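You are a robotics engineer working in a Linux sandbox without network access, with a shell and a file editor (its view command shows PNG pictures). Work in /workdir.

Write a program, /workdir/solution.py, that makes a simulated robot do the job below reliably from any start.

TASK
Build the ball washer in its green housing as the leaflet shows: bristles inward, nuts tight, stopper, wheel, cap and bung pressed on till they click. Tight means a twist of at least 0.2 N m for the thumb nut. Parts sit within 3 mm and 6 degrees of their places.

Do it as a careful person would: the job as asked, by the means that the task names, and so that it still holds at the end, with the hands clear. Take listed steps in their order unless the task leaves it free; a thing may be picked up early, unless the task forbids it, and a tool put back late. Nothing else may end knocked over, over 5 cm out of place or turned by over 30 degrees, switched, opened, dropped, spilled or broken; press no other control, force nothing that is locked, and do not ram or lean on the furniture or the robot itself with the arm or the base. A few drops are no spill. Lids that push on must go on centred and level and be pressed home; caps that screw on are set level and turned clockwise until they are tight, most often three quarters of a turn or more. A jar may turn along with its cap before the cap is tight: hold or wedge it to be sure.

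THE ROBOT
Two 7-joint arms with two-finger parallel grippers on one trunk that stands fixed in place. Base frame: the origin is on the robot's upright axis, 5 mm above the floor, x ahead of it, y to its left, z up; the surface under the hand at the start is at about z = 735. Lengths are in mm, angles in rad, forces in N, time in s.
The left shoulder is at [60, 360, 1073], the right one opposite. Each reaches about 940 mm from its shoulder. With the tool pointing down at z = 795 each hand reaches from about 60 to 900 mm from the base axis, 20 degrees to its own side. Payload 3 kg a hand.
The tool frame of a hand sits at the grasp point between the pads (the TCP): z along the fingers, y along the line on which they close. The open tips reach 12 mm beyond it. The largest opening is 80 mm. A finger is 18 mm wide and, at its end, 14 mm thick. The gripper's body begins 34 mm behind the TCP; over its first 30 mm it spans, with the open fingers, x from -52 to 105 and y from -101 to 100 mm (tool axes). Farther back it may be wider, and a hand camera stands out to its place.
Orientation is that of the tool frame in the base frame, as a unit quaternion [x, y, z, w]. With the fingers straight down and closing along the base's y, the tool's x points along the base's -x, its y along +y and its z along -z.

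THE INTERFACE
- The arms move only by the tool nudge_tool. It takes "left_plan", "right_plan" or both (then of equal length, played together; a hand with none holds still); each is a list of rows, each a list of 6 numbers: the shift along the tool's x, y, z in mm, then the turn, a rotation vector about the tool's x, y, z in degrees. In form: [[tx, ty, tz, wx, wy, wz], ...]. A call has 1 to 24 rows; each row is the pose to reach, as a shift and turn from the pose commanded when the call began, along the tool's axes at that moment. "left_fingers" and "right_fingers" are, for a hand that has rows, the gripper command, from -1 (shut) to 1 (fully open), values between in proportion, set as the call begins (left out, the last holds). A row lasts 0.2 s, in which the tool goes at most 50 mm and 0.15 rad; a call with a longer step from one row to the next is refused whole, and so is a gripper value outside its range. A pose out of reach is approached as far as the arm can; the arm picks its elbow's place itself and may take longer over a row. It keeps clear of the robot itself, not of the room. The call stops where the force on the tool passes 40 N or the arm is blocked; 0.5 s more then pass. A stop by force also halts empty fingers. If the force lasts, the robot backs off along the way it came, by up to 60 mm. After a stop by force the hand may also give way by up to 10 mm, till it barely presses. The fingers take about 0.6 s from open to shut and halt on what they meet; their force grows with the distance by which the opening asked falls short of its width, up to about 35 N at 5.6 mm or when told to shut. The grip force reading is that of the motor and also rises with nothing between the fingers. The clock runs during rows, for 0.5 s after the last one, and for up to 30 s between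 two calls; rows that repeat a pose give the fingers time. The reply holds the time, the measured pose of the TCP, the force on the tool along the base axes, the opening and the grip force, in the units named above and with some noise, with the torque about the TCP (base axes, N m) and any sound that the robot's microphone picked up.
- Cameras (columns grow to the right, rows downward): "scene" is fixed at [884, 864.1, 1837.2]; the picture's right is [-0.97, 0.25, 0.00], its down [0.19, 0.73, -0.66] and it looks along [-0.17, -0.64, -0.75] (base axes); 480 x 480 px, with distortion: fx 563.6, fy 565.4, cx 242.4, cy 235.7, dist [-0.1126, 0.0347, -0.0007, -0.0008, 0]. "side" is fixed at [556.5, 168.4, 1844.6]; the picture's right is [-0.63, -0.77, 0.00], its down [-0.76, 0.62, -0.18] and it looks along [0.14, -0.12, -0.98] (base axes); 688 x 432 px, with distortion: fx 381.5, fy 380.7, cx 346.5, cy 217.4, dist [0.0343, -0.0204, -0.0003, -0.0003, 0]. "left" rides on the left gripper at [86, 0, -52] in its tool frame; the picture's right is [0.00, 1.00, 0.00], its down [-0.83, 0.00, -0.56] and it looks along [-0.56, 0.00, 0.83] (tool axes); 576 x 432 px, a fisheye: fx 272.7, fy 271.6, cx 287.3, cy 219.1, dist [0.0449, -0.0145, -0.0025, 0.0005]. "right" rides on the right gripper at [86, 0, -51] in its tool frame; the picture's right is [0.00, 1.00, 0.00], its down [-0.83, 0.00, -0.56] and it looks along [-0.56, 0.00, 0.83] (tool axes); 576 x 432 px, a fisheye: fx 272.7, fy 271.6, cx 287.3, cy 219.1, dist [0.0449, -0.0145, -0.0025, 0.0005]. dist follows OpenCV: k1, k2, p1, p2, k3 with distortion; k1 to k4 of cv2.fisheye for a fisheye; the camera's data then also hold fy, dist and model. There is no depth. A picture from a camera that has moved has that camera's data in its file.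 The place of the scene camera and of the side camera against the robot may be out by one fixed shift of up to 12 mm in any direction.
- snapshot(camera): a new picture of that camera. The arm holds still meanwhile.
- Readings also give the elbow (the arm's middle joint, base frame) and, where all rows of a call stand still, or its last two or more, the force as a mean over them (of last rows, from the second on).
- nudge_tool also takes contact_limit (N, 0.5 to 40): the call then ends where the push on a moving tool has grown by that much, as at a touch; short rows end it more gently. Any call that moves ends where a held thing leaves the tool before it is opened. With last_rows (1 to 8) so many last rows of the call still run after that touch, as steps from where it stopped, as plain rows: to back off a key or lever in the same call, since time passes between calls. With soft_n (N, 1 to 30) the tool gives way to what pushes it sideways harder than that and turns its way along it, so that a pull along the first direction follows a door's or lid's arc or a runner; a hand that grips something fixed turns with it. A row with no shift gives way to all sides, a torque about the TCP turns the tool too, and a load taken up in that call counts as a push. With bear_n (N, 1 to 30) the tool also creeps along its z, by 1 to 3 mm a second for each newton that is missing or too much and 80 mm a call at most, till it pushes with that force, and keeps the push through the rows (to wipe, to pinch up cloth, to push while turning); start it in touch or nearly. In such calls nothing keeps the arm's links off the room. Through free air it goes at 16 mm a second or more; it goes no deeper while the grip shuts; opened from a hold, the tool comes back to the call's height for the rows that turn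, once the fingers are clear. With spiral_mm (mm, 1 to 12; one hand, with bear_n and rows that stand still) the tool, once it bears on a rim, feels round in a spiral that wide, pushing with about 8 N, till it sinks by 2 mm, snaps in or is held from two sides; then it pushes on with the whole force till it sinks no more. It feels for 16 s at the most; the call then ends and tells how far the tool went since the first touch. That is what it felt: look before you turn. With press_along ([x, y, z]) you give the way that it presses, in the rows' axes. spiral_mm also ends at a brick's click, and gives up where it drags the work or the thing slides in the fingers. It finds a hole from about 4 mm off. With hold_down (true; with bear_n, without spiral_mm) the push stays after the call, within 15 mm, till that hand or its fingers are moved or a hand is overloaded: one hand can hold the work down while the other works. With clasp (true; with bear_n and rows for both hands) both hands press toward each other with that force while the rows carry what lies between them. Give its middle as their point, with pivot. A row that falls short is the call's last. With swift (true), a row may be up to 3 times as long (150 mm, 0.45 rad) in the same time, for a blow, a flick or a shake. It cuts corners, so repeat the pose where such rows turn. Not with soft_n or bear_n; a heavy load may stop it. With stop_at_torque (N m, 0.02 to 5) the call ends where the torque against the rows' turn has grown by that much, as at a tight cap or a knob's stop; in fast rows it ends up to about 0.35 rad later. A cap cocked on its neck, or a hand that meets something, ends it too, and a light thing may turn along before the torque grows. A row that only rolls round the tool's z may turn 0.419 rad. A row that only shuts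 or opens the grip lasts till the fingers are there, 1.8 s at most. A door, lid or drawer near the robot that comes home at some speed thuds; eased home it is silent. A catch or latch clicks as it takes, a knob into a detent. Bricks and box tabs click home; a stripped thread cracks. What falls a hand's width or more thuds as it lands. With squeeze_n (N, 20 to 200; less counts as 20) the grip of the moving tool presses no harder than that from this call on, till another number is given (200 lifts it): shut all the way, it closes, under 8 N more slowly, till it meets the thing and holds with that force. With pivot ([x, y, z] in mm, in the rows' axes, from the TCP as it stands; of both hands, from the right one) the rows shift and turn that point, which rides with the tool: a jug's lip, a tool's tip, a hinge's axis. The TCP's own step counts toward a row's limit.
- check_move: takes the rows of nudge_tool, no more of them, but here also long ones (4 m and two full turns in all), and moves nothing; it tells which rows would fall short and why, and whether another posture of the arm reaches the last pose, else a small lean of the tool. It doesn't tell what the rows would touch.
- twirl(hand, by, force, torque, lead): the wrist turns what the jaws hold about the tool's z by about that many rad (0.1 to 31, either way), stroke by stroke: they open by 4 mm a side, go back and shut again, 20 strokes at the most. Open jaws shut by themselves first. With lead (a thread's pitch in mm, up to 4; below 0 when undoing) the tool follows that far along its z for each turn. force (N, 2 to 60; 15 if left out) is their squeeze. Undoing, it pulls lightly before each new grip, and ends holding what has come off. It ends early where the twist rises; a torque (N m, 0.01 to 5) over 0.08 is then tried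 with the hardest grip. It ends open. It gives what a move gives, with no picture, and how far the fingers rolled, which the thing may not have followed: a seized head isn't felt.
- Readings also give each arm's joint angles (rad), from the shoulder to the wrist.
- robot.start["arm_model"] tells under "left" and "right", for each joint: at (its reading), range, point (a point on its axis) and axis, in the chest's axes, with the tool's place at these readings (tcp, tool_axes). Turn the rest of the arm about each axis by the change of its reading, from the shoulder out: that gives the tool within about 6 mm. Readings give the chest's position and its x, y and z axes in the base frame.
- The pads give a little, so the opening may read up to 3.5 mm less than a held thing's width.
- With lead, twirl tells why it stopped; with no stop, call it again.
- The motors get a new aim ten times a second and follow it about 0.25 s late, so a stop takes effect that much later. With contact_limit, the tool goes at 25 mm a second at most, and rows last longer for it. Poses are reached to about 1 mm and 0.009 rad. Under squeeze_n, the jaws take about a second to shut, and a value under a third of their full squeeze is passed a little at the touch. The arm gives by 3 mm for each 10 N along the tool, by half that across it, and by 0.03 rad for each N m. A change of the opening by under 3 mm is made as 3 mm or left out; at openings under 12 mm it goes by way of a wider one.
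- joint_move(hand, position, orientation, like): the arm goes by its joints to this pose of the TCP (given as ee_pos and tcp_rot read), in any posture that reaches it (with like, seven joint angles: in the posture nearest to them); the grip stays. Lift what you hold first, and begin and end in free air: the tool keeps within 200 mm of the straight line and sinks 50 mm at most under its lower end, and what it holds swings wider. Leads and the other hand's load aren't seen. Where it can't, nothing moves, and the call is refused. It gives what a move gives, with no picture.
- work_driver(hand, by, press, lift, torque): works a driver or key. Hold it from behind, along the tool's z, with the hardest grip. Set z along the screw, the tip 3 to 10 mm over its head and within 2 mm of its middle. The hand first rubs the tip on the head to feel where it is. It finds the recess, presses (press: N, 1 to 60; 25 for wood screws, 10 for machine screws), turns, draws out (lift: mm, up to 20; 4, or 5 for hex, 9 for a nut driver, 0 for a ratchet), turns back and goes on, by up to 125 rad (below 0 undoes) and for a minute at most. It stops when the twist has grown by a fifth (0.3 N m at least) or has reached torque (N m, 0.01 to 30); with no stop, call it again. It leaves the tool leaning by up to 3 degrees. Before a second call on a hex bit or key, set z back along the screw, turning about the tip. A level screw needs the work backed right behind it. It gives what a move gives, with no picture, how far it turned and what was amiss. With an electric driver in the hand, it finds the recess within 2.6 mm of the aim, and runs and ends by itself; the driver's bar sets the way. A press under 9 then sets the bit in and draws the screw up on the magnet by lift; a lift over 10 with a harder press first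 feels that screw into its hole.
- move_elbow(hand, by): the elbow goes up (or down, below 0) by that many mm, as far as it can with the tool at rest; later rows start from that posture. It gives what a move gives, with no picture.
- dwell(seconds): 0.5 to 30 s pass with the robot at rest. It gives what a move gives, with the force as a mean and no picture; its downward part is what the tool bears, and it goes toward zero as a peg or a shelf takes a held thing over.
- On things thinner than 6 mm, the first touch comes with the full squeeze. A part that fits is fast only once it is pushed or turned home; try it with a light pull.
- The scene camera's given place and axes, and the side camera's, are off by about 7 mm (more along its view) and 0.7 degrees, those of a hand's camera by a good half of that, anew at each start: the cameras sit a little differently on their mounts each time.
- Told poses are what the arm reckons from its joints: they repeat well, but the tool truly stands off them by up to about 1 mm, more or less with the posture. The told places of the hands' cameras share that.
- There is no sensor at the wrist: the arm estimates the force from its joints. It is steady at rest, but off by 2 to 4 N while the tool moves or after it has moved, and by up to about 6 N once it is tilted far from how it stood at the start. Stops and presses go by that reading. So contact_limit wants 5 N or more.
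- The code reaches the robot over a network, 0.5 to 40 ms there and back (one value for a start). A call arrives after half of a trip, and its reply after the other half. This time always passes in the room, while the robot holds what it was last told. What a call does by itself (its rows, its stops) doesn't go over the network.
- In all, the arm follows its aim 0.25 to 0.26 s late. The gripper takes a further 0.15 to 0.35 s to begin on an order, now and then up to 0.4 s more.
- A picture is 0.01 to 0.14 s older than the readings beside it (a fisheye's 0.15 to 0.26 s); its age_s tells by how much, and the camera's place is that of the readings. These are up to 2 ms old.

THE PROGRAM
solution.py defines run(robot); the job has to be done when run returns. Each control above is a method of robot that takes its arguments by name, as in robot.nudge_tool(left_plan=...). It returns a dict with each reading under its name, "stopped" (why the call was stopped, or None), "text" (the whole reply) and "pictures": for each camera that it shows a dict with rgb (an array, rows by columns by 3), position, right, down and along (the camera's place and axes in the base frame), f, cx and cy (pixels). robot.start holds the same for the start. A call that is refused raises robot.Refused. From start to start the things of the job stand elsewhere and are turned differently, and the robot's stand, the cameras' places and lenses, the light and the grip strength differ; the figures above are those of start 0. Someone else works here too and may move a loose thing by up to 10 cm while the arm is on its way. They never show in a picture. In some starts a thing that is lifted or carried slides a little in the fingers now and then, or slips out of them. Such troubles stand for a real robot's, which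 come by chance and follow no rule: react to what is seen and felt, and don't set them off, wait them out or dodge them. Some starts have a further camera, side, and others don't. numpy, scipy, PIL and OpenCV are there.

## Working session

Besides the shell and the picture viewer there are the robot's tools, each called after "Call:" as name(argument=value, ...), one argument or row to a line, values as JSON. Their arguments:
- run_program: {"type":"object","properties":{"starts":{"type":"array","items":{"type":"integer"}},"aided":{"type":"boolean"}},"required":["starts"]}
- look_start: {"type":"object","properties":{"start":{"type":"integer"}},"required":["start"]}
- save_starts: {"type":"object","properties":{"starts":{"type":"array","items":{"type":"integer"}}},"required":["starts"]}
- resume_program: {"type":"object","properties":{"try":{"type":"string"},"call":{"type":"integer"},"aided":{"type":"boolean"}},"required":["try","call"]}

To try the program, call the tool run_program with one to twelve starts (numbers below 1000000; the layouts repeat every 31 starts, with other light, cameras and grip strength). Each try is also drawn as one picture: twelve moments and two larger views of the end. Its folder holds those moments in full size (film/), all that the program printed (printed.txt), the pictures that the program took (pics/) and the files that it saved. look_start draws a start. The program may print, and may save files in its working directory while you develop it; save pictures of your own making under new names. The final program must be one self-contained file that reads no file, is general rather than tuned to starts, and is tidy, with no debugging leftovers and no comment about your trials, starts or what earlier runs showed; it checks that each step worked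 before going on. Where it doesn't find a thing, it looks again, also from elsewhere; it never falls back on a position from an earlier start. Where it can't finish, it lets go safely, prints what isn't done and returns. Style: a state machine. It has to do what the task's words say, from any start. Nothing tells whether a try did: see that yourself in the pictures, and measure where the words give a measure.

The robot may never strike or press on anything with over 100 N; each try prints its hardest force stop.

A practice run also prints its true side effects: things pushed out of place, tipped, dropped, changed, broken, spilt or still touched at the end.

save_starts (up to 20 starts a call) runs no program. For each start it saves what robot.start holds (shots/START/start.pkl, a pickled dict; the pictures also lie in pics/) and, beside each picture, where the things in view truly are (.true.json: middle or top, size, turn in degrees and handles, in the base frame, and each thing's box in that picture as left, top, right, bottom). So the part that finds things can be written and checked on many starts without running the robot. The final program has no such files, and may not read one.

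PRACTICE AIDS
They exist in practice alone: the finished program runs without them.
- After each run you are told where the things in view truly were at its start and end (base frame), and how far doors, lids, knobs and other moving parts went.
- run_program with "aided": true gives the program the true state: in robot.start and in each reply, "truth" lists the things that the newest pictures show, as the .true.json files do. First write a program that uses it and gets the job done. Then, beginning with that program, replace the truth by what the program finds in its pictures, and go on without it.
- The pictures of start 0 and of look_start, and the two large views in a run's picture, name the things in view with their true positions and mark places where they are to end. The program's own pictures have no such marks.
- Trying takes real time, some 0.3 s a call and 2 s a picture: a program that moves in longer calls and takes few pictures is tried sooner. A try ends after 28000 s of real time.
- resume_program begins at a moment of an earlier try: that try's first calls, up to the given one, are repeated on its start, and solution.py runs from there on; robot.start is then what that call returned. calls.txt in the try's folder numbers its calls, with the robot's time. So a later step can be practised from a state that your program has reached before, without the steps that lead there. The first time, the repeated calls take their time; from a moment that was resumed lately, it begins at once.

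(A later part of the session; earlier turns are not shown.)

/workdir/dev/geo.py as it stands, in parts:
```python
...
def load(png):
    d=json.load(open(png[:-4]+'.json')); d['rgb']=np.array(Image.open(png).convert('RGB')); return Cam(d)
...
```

View /workdir/v/a.png

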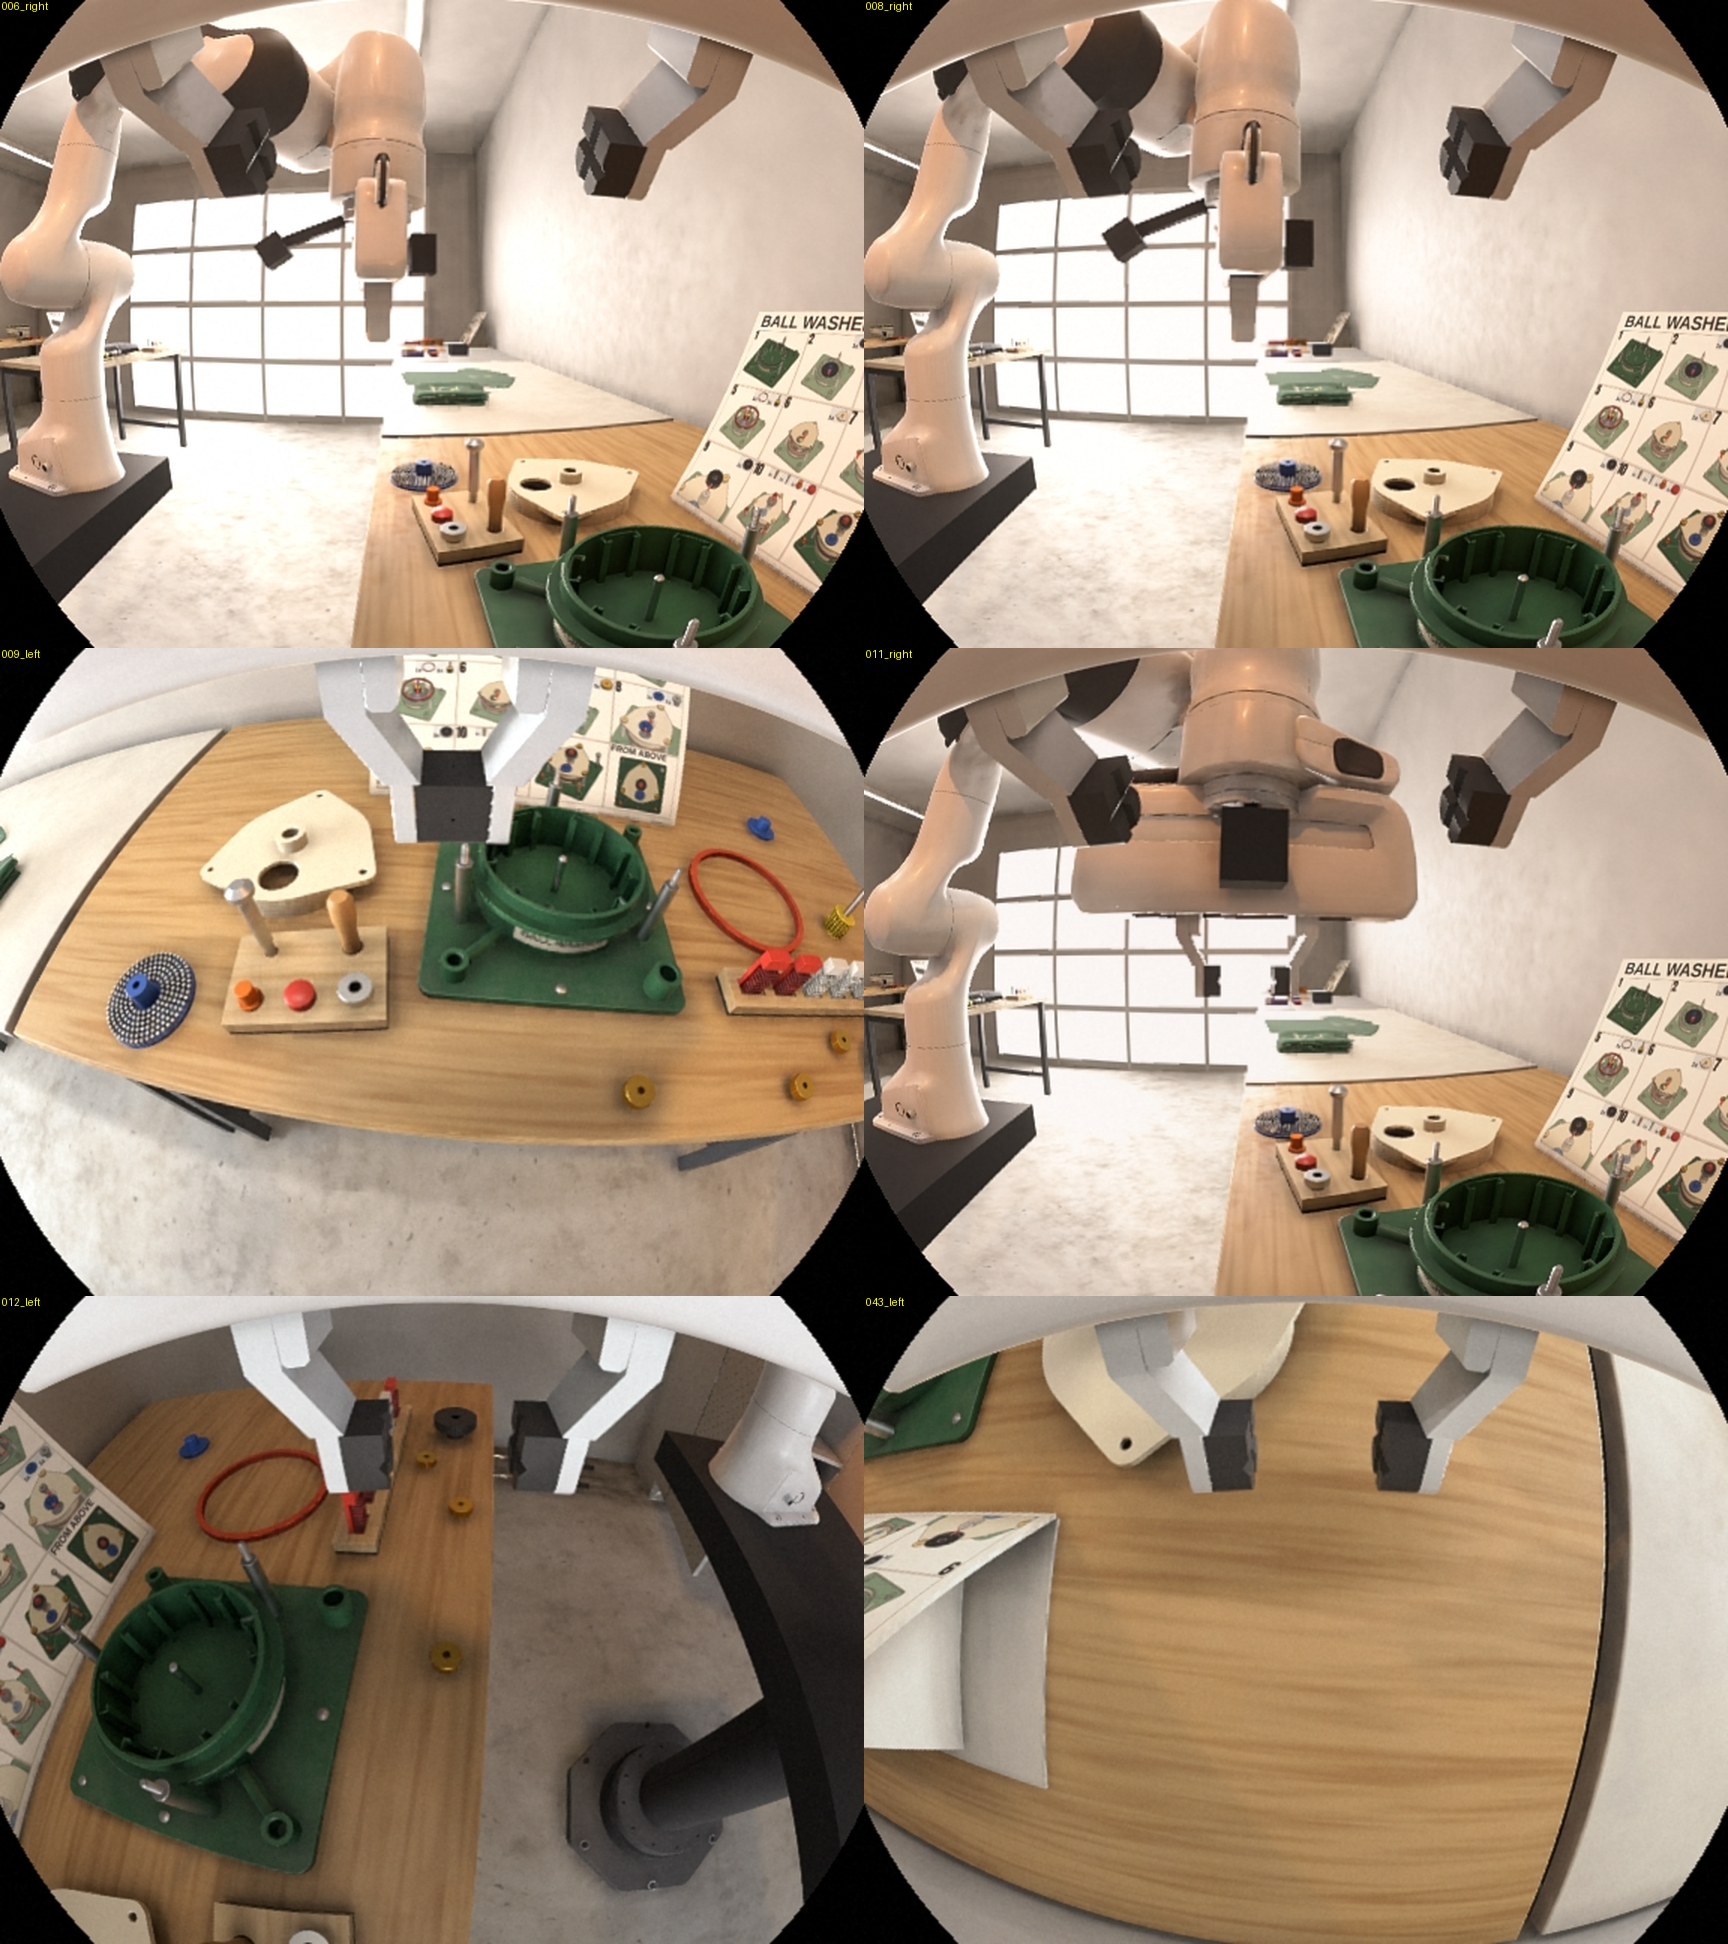

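```bash
cd /workdir && cat > dev/base0.py <<'E'
import numpy as np, cv2, time, pickle
from scipy.spatial.transform import Rotation as Rot
DOWN=np.array([[-1.,0,0],[0,1,0],[0,0,-1]])
SH={'left':np.array([60,360,1073.]),'right':np.array([60,-360,1073.])}
def Rz(d): return Rot.from_euler('z',d,degrees=True).as_matrix()
def Ry(d): return Rot.from_euler('y',d,degrees=True).as_matrix()
def ori(yaw=0,tilt=0,roll=0): return Rz(yaw)@Ry(-tilt)@DOWN@Rz(roll)
def azim(h,p): d=np.asarray(p)-SH[h]; return np.degrees(np.arctan2(d[1],d[0]))
def split(h,p,R):
    z=R[:,2]; ax=np.cross([0,0,-1],z); s=np.linalg.norm(ax)
    lean=ax/(s+1e-12)*np.arctan2(s,-z[2])
    M=Rot.from_rotvec(lean).as_matrix().T@R@DOWN.T
    spin=np.degrees(np.arctan2(M[1,0],M[0,0]))
    mid=azim(h,p)+(45 if h=='right' else -45)
    return lean,(spin-mid+180)%360-180+mid
def join(lean,spin): return Rot.from_rotvec(lean).as_matrix()@Rz(spin)@DOWN
def stretch(h,p,R):
    f=np.asarray(p)-207*R[:,2]-SH[h]; a=f@R[:,2]
    return np.hypot(a,np.sqrt(f@f-a*a)-88)
class Bot:
    def __init__(s,robot): s.r=robot; s.last=robot.start; s.log=[]
    def pose(s,h): return np.array(s.last[h+'_ee_pos'],float),Rot.from_quat(s.last[h+'_tcp_rot']).as_matrix()
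    def move(s,h,p,R=None,step=40,astep=0.13,fingers=None,hold=0,**kw):
        p=np.asarray(p,float)
        for _ in range(6):
            p0,R0=s.pose(h)
            if R is None: R=R0
            l0,s0=split(h,p0,R0); l1,s1=split(h,p,R)
            n=int(max(1,np.ceil(np.linalg.norm(p-p0)/step),np.ceil(np.hypot(np.linalg.norm(l1-l0),np.radians(s1-s0))*1.1/astep)))
            rows=[]
            for k in range(1,min(n,24)+1):
                u=k/n
                rows.append([*map(float,R0.T@(p-p0)*u),*map(float,Rot.from_matrix(R0.T@join(l0+(l1-l0)*u,s0+(s1-s0)*u)).as_rotvec(degrees=True))])
            rows+= [rows[-1]]*min(hold,24-len(rows))
            a={h+'_plan':rows}
            if fingers is not None: a[h+'_fingers']=fingers/40-1
            s.last=s.r.nudge_tool(**a,**kw)
            if s.last['stopped']: print('STOP',s.last['stopped'])
            if n<=24 or s.last['stopped']: return s.last
    def snap(s,h,tag=''):
        r=s.r.snapshot(camera=h); p=r['pictures'][h]
        s.log.append(dict(tag=tag,hand=h,pic=p,read={k:v for k,v in s.last.items() if k.startswith(h)}))
        return r
    def save(s): pickle.dump(s.log,open('log.pkl','wb'))
    def look(s,h,target,dist,yaw=0,tilt=0,roll=0,tag='',zmin=0,via=None):
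        R=ori(yaw,tilt,roll); al=R@np.array([-0.56,0,0.83]); al/=np.linalg.norm(al)
        while True:
            p=np.asarray(target,float)-al*dist-R@np.array([86,0,-52.])
            low=min((p+R@np.array(q))[2] for q in ([9,54,12],[-9,-54,12],[9,-54,12],[-9,54,12],[30,101,-34],[-30,101,-34],[30,-101,-34],[-30,-101,-34],[-52,0,-38],[105,0,-45],[115,0,-65],[60,0,-200],[-60,0,-200]))
            if low>=zmin: break
            dist+=5
        if stretch(h,p,R)>714: print('skip',tag,stretch(h,p,R)); return
        if via:
            p0,R0=s.pose(h)
            if p0[2]<via: s.move(h,[*p0[:2],via],R0)
            s.move(h,[*p[:2],max(via,p[2])],R)
        s.move(h,p,R,hold=3)
        print(tag,h,'at',p.round(),s.last[h+'_ee_pos'],s.last[h+'_joint angles'],dist)
        return s.snap(h,tag)
E
cat dev/base0.py > solution.py; cat >> solution.py <<'E'
def run(robot):
    b=Bot(robot)
    b.move('left',[500,400,1050])
    H=[748,-22,790]
    def L(h,t,d,yaw,tilt,roll,tag,zmin,via=930): b.look(h,t,d,yaw,tilt,roll,tag,zmin,via)
    h='right'
    L(h,H,200,26,34,180,'H',865); L(h,H,150,26,34,180,'H',865);L(h,H,200,26,10,180,'H',865); L(h,H,200,26,0,0,'H',865);L(h,H,200,0,30,0,'H',865)
    L(h,H,220,90,25,0,'H',865);L(h,H,200,120,0,0,'H',865)
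    L(h,[680,-22,790],180,0,45,0,'Hside',775)
    for t,tag,zm in (([545,-52,757],'nut',770),([528,-235,757],'nut',770),([535,-400,765],'wheel',785)):
        L(h,t,100,0,-20,0,tag,zm); L(h,t,130,0,45,0,tag,760)
    B=[629,-247,800]
    L(h,B,100,10,34,180,'brush',830); L(h,B,100,0,0,0,'brush',830); L(h,[629,-270,790],135,0,45,0,'brush',778);L(h,B,100,0,0,180,'brush',830)
    L(h,[616,-435,790],135,88,45,0,'brush',785);L(h,B,130,0,-25,180,'brush',830)
    L(h,[730,-435,800],130,60,35,0,'rotor',825); L(h,[730,-435,830],100,0,34,180,'rotor',850)
    L(h,[690,-281,754],100,0,34,180,'ring',830); L(h,[850,-281,754],100,0,34,180,'ring',790)
    L(h,[880,-425,760],100,0,30,180,'stopper',800); L(h,[880,-425,760],120,-20,20,0,'stopper',845)
    b.move(h,[750,-400,1000]); b.move(h,[500,-400,1050],ori())
    h='left'
    L(h,H,200,-29,34,180,'H',870); L(h,H,150,-29,34,180,'H',870);L(h,H,200,-29,15,180,'H',870); L(h,H,200,-29,0,0,'H',870);L(h,H,200,-90,20,0,'H',870)
    T=[630,205,785]
    L(h,T,100,-10,34,180,'tray',870); L(h,T,120,0,0,0,'tray',870); L(h,T,140,0,45,0,'tray',770); L(h,[675,215,820],180,0,50,0,'tray',770)
    F=[629,386,764]
    L(h,F,100,0,34,180,'floor',795); L(h,F,140,0,40,0,'floor',780)
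    C=[810,263,780]
    L(h,C,130,0,34,180,'cover',870); L(h,C,150,-60,20,0,'cover',870); L(h,[810,300,770],200,-90,40,0,'cover',790)
    b.save()
E
```

```text
(no output)
```

Call:
run_program(
  starts=[2],
  aided=true,
)

```text
start 2: the program ran to its end; ended at 262 s after 173 calls; force stops 1, the hardest at 44 N; side effects: none; picture: runs/005_start2/film.png
truly, at the start (base frame, mm): floor brush middle [629.0, 386.0, 764.0], turned -102.0 degrees; stiff brush middle [633.0, -200.0, 787.0], turned -94.0 degrees; soft brush middle [626.0, -294.0, 787.0], turned -94.0 degrees; stiff brush middle [629.0, -247.0, 787.0], turned -94.0 degrees; soft brush middle [623.0, -341.0, 787.0], turned -94.0 degrees; stiff brush middle [616.0, -435.0, 787.0], turned -94.0 degrees; soft brush middle [619.0, -388.0, 787.0], turned -94.0 degrees; rotor brush middle [730.0, -435.0, 794.0], turned -97.0 degrees; seal ring middle [769.0, -281.0, 754.0], turned -95.0 degrees; washer cover middle [828.0, 263.0, 771.0], turned -96.0 degrees; bearing bush middle [628.0, 168.0, 769.0], turned -86.0 degrees; towel post middle [672.0, 254.0, 805.0], turned -86.0 degrees; groove brush middle [677.0, 179.0, 794.0], turned -86.0 degrees; thumb nut middle [545.0, -52.0, 757.0], turned -105.0 degrees; thumb nut middle [528.0, -235.0, 757.0], turned -79.0 degrees; thumb nut middle [567.0, -326.0, 757.0], turned -86.0 degrees
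truly, at the end (base frame, mm): floor brush middle [629.0, 386.0, 764.0], turned -102.0 degrees; stiff brush middle [633.0, -200.0, 787.0], turned -94.0 degrees; soft brush middle [626.0, -294.0, 787.0], turned -94.0 degrees; stiff brush middle [629.0, -247.0, 787.0], turned -94.0 degrees; soft brush middle [623.0, -341.0, 787.0], turned -94.0 degrees; stiff brush middle [616.0, -435.0, 787.0], turned -94.0 degrees; soft brush middle [619.0, -388.0, 787.0], turned -94.0 degrees; rotor brush middle [730.0, -435.0, 794.0], turned -97.0 degrees; seal ring middle [769.0, -281.0, 754.0], turned -95.0 degrees; washer cover middle [828.0, 263.0, 771.0], turned -96.0 degrees; bearing bush middle [628.0, 168.0, 769.0], turned -86.0 degrees; towel post middle [672.0, 254.0, 805.0], turned -86.0 degrees; groove brush middle [677.0, 179.0, 794.0], turned -86.0 degrees; thumb nut middle [589.0, 11.0, 757.0], turned -106.0 degrees; thumb nut middle [528.0, -235.0, 757.0], turned -79.0 degrees; thumb nut middle [567.0, -326.0, 757.0], turned -86.0 degrees
607.5, -247.3, 843.4] [2.157, -1.058, -1.874, 2.089, -1.229, 1.082, -2.211] 115
brush right at [ 615. -470.  840.] [615.8, -470.1, 839.5] [1.639, -1.316, -1.906, 1.944, -0.565, 1.005, -1.588] 135
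brush right at [ 641. -247.  856.] [640.8, -247.7, 856.4] [2.409, -1.229, -1.874, 1.59, -0.925, 1.6, -2.429] 130
rotor right at [ 719. -453.  853.] [719.8, -452.4, 853.7] [1.876, -1.223, -1.979, 1.841, -0.75, 0.663, -0.981] 130
rotor right at [ 688. -435.  869.] [687.5, -433.8, 869.1] [1.859, -0.991, -2.023, 2.079, -1.822, 0.504, -2.112] 130
ring right at [ 648. -281.  848.] [647.2, -281.3, 848.0] [2.082, -0.942, -2.007, 2.204, -2.009, 0.646, -1.682] 185
ring right at [ 808. -281.  808.] [807.9, -280.8, 807.4] [2.429, -1.246, -2.145, 1.587, -1.827, 0.637, -2.025] 145
stopper right at [ 842. -425.  817.] [841.5, -425.8, 815.6] [2.281, -1.335, -2.093, 1.428, -1.573, 0.653, -2.484] 145
stopper right at [ 817. -402.  861.] [816.5, -402.0, 860.9] [2.424, -1.035, -2.258, 1.508, -1.21, 0.799, 0.941] 205
H left at [711.  -2. 899.] [710.7, -1.6, 898.3] [0.408, 0.653, 0.077, 1.833, -0.279, 0.061, -2.916] 200
H left at [711.  -2. 889.] [711.1, -1.6, 889.1] [0.408, 0.672, 0.077, 1.826, -0.255, 0.054, -2.936] 190
H left at [744. -20. 907.] [744.4, -19.9, 906.4] [0.379, 0.798, 0.168, 1.393, -0.175, 0.698, -3.044] 200
H left at [725.  -9. 904.] [726.0, -9.8, 903.5] [0.73, 0.904, -0.351, 1.168, 0.305, 1.122, -0.14] 200
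H left at [748.  41. 888.] [747.7, 41.4, 888.2] [0.393, 0.801, -0.021, 1.384, 0.454, 0.871, -1.47] 200
tray left at [588. 212. 889.] [589.1, 212.0, 888.3] [0.759, 0.321, -0.536, 2.543, -0.314, -0.286, -2.691] 195
tray left at [615. 205. 882.] [615.7, 205.7, 881.8] [1.045, 0.499, -0.789, 2.101, 0.531, 0.742, -0.096] 180
tray left at [590. 205. 836.] [590.2, 204.1, 855.5] [1.108, 0.63, -0.757, 2.543, -0.01, -0.572, 0.616] 140
tray left at [591. 215. 871.] [591.8, 215.0, 920.5] [1.309, 0.534, -0.983, 2.613, 0.007, -0.569, 0.578] 180
floor left at [587. 386. 813.] [587.0, 386.0, 812.4] [0.365, 0.578, -0.539, 2.508, -0.565, -0.567, -2.567] 140
floor left at [594. 386. 818.] [594.2, 386.3, 851.1] [-0.197, 0.436, 0.134, 2.59, -0.007, -0.576, -0.093] 140
cover left at [768. 263. 889.] [767.1, 262.9, 888.7] [-0.04, 0.611, 0.105, 1.881, -0.894, 0.096, -2.239] 200
cover left at [772. 328. 887.] [771.9, 328.4, 886.7] [-0.3, 0.677, 0.347, 1.684, 0.154, 0.654, -1.201] 215
cover left at [810. 393. 841.] [810.3, 392.5, 840.7] [-0.501, 1.119, 0.525, 1.101, 0.23, 1.152, -1.895] 200
```

```bash
cd /workdir; head -24 runs/005_start2/printed.txt | cut -c1-250; ls runs/005_start2; cat > dev/logview.py <<'E'
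import sys,pickle,numpy as np
from PIL import Image, ImageDraw
# logview.py run scale cols idx...
L=pickle.load(open(sys.argv[1]+'/log.pkl','rb'));sc=float(sys.argv[2]);cols=int(sys.argv[3]);idx=list(map(int,sys.argv[4:]))
w,h=int(576*sc),int(432*sc)
M=Image.new('RGB',(w*min(cols,len(idx)),h*((len(idx)+cols-1)//cols)))
for k,i in enumerate(idx):
    im=Image.fromarray(np.asarray(L[i]['pic']['rgb'],np.uint8)).resize((w,h),Image.LANCZOS).rotate(180)
    d=ImageDraw.Draw(im); t=f"{i} {L[i]['tag']}"; d.rectangle((0,0,6*len(t)+4,12),fill=(0,0,0)); d.text((2,0),t,fill=(255,255,0))
    M.paste(im,((k%cols)*w,(k//cols)*h))
M.save('/workdir/v/a.png')
E
python3 dev/logview.py runs/005_start2 1.15 3 7 8 9 11 12 13 14 15 16 17 18 19
```

```text
H right at [710. -40. 899.] [710.1, -40.5, 899.2] [0.26, 0.616, 0.145, 1.89, -0.576, 0.056, -2.677] 200
H right at [710. -40. 884.] [709.9, -40.0, 884.2] [0.276, 0.644, 0.129, 1.885, -0.543, 0.035, -2.7] 185
H right at [753. -19. 907.] [753.0, -19.8, 906.4] [0.183, 0.834, 0.377, 1.342, -0.365, 0.859, -2.957] 200
H right at [725. -33. 904.] [724.3, -33.1, 903.8] [0.572, 0.789, -0.161, 1.332, 0.138, 1.033, -0.068] 200
H right at [660. -22. 880.] [659.6, -22.5, 879.3] [1.019, 0.623, -0.517, 1.986, -0.117, 0.173, 0.763] 210
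H right at [ 748. -111.  893.] [747.7, -111.4, 892.2] [-0.028, 0.756, 0.38, 1.536, 0.225, 0.792, -1.478] 220
H right at [761. -44. 904.] [760.7, -43.8, 903.3] [0.269, 0.922, 0.25, 1.112, -0.218, 1.134, -1.58] 200
Hside right at [601. -22. 848.] [601.3, -22.3, 847.7] [1.511, 0.892, -0.998, 2.199, -0.473, -0.227, 1.443] 180
nut right at [581. -52. 785.] [582.4, -52.9, 784.9] [0.611, 0.752, -0.134, 1.695, 0.298, 1.031, 0.304] 110
nut right at [515. -52. 806.] [515.3, -52.7, 805.7] [1.66, 0.906, -0.862, 2.466, 0.18, -0.393, 0.984] 130
STOP stopped in row 6 (right hand): the force on the tool passed its limit at 44 N (the readings are from after the stop); the commanded pose is now the measured one
nut right at [ 564. -235.  785.] [564.8, -236.0, 793.9] [0.906, 0.698, -0.703, 2.018, 0.604, 1.023, -0.185] 110
nut right at [ 498. -235.  806.] [498.3, -235.7, 806.0] [1.988, -0.939, -1.958, 2.653, -2.569, 0.96, 2.026] 130
wheel right at [ 569. -400.  803.] [568.8, -400.3, 803.1] [1.967, -1.145, -1.923, 1.993, -1.073, 1.381, 0.6] 120
wheel right at [ 505. -400.  814.] [504.9, -400.0, 813.8] [1.33, -1.279, -1.983, 2.646, -2.677, 0.733, 1.388] 130
brush right at [ 587. -254.  849.] [587.3, -253.9, 848.7] [2.262, -0.607, -2.217, 2.309, -2.108, 0.318, -1.461] 140
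brush right at [ 651. -247.  843.] [650.3, -246.8, 843.4] [2.524, -0.714, -2.297, 1.981, -0.754, 0.796, 0.663] 115
brush right at [ 594. -270.  840.] [594.4, -269.2, 839.4] [2.026, -0.878, -1.986, 2.396, -2.45, 0.716, 1.897] 135
brush right at [ 607. -247.  843.] [607.5, -247.3, 843.4] [2.157, -1.058, -1.874, 2.089, -1.229, 1.082, -2.211] 115
brush right at [ 615. -470.  840.] [615.8, -470.1, 839.5] [1.639, -1.316, -1.906, 1.944, -0.565, 1.005, -1.588] 135
brush right at [ 641. -247.  856.] [640.8, -247.7, 856.4] [2.409, -1.229, -1.874, 1.59, -0.925, 1.6, -2.429] 130
rotor right at [ 719. -453.  853.] [719.8, -452.4, 853.7] [1.876, -1.223, -1.979, 1.841, -0.75, 0.663, -0.981] 130
rotor right at [ 688. -435.  869.] [687.5, -433.8, 869.1] [1.859, -0.991, -2.023, 2.079, -1.822, 0.504, -2.112] 130
ring right at [ 648. -281.  848.] [647.2, -281.3, 848.0] [2.082, -0.942, -2.007, 2.204, -2.009, 0.646, -1.682] 185
calls.txt
film
film.png
log.pkl
pics
printed.txt
solution.py
```

View /workdir/v/a.png

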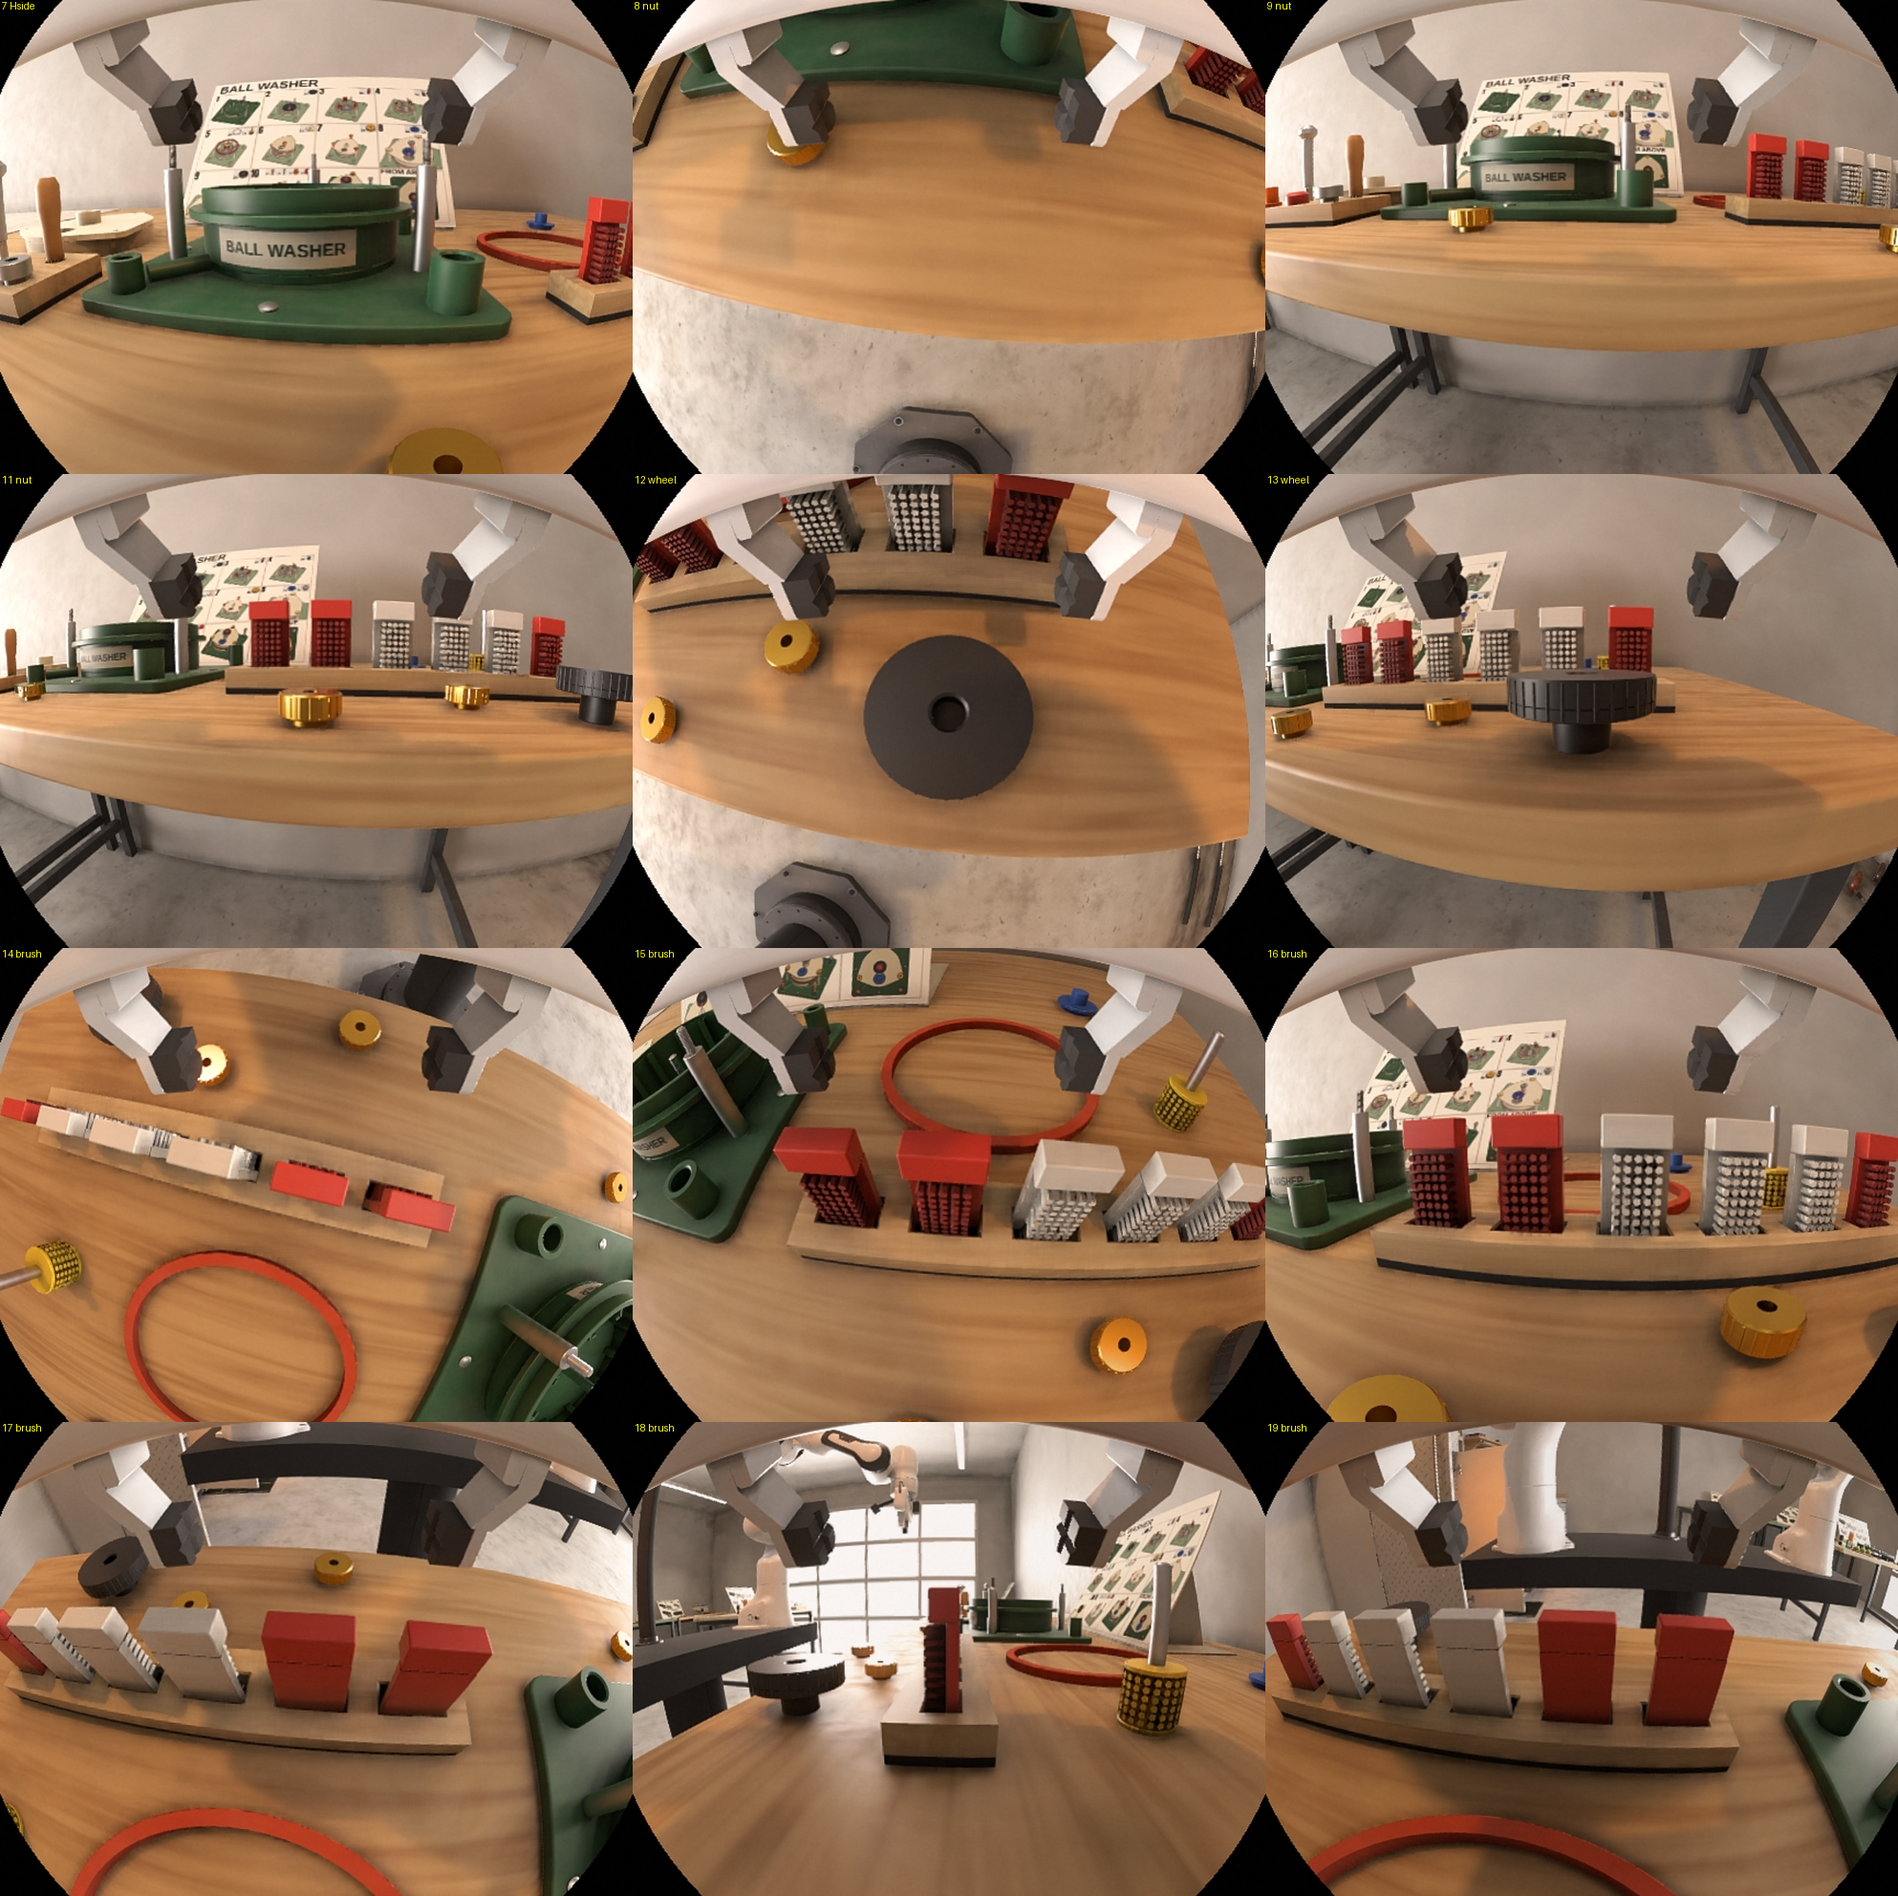

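```bash
cd /workdir && python3 dev/logview.py runs/005_start2 1.15 3 20 21 23 24 25 31 33 34 35 36 37 39
```

```text
(no output)
```

View /workdir/v/a.png

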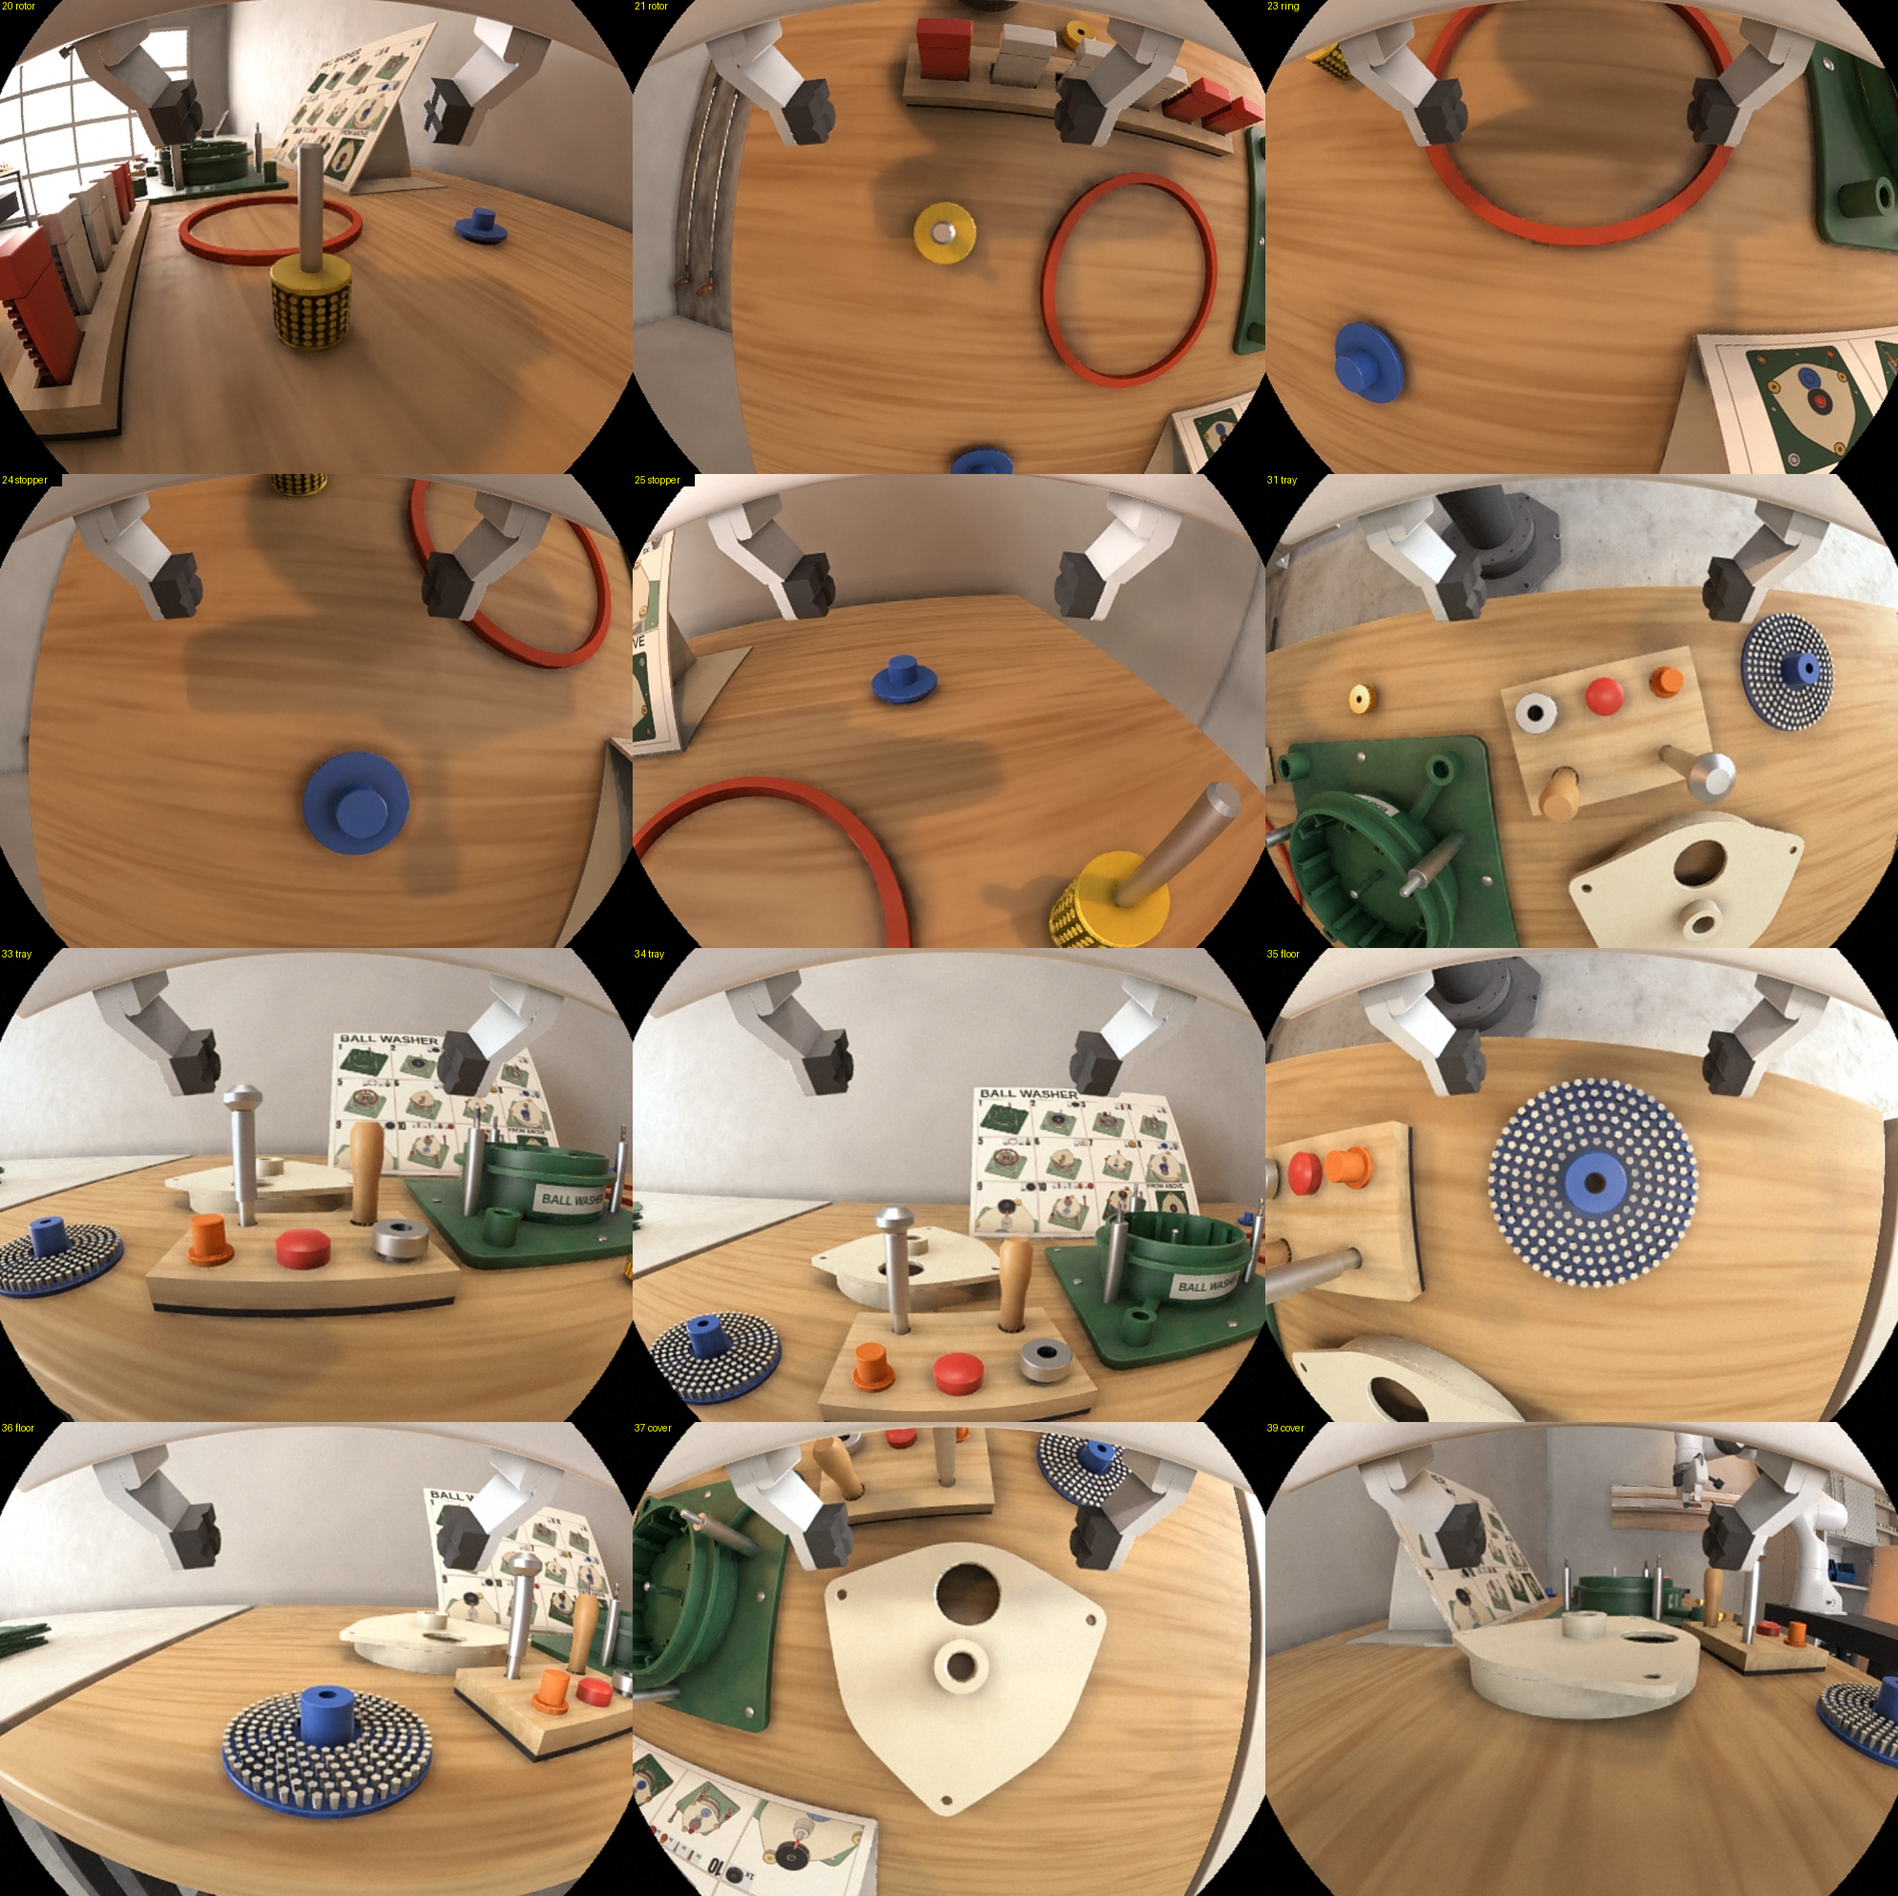

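```bash
cd /workdir && cat dev/base0.py > solution.py; cat >> solution.py <<'E'
def run(robot):
    b=Bot(robot)
    key=round(robot.start['left_ee_pos'][0])
    BL,BR,h={585:((966,24),(854,-380),'right'),636:((926,32),(898,-390),'right'),505:((966,352),(1018,-60),'left')}[key]
    z=[t for t in robot.start['truth'] if t['name']=='thumb nut'][0]['foot_top_z'][0]
    BL=np.array([*BL,z]);BR=np.array([*BR,z]); e=(BR-BL)/np.linalg.norm(BR-BL); back=np.array([-e[1],e[0],0])
    up=back*145+[0,0,270]
    o='left' if h=='right' else 'right'
    b.move(o,[500,SH[o][1]*1.2,1100])
    for v,tilt in ((0.74,50),(0.46,40),(0.17,25)):
        for u in (0.875,0.625,0.375,0.125):
            t=BL+u*(BR-BL)+v*up
            yaw=azim(h,t)*0.8;R=ori(yaw,tilt,0);al=R@np.array([-0.56,0,0.83])
            d=140
            while stretch(h,t-al*d-R@np.array([86,0,-52.]),R)>708: d+=5
            b.look(h,t,d,yaw,tilt,0,f'{u} {v}',z+112)
    b.save()
    pickle.dump((BL,BR,up),open('leaf.pkl','wb'))
E
```

```text
(no output)
```

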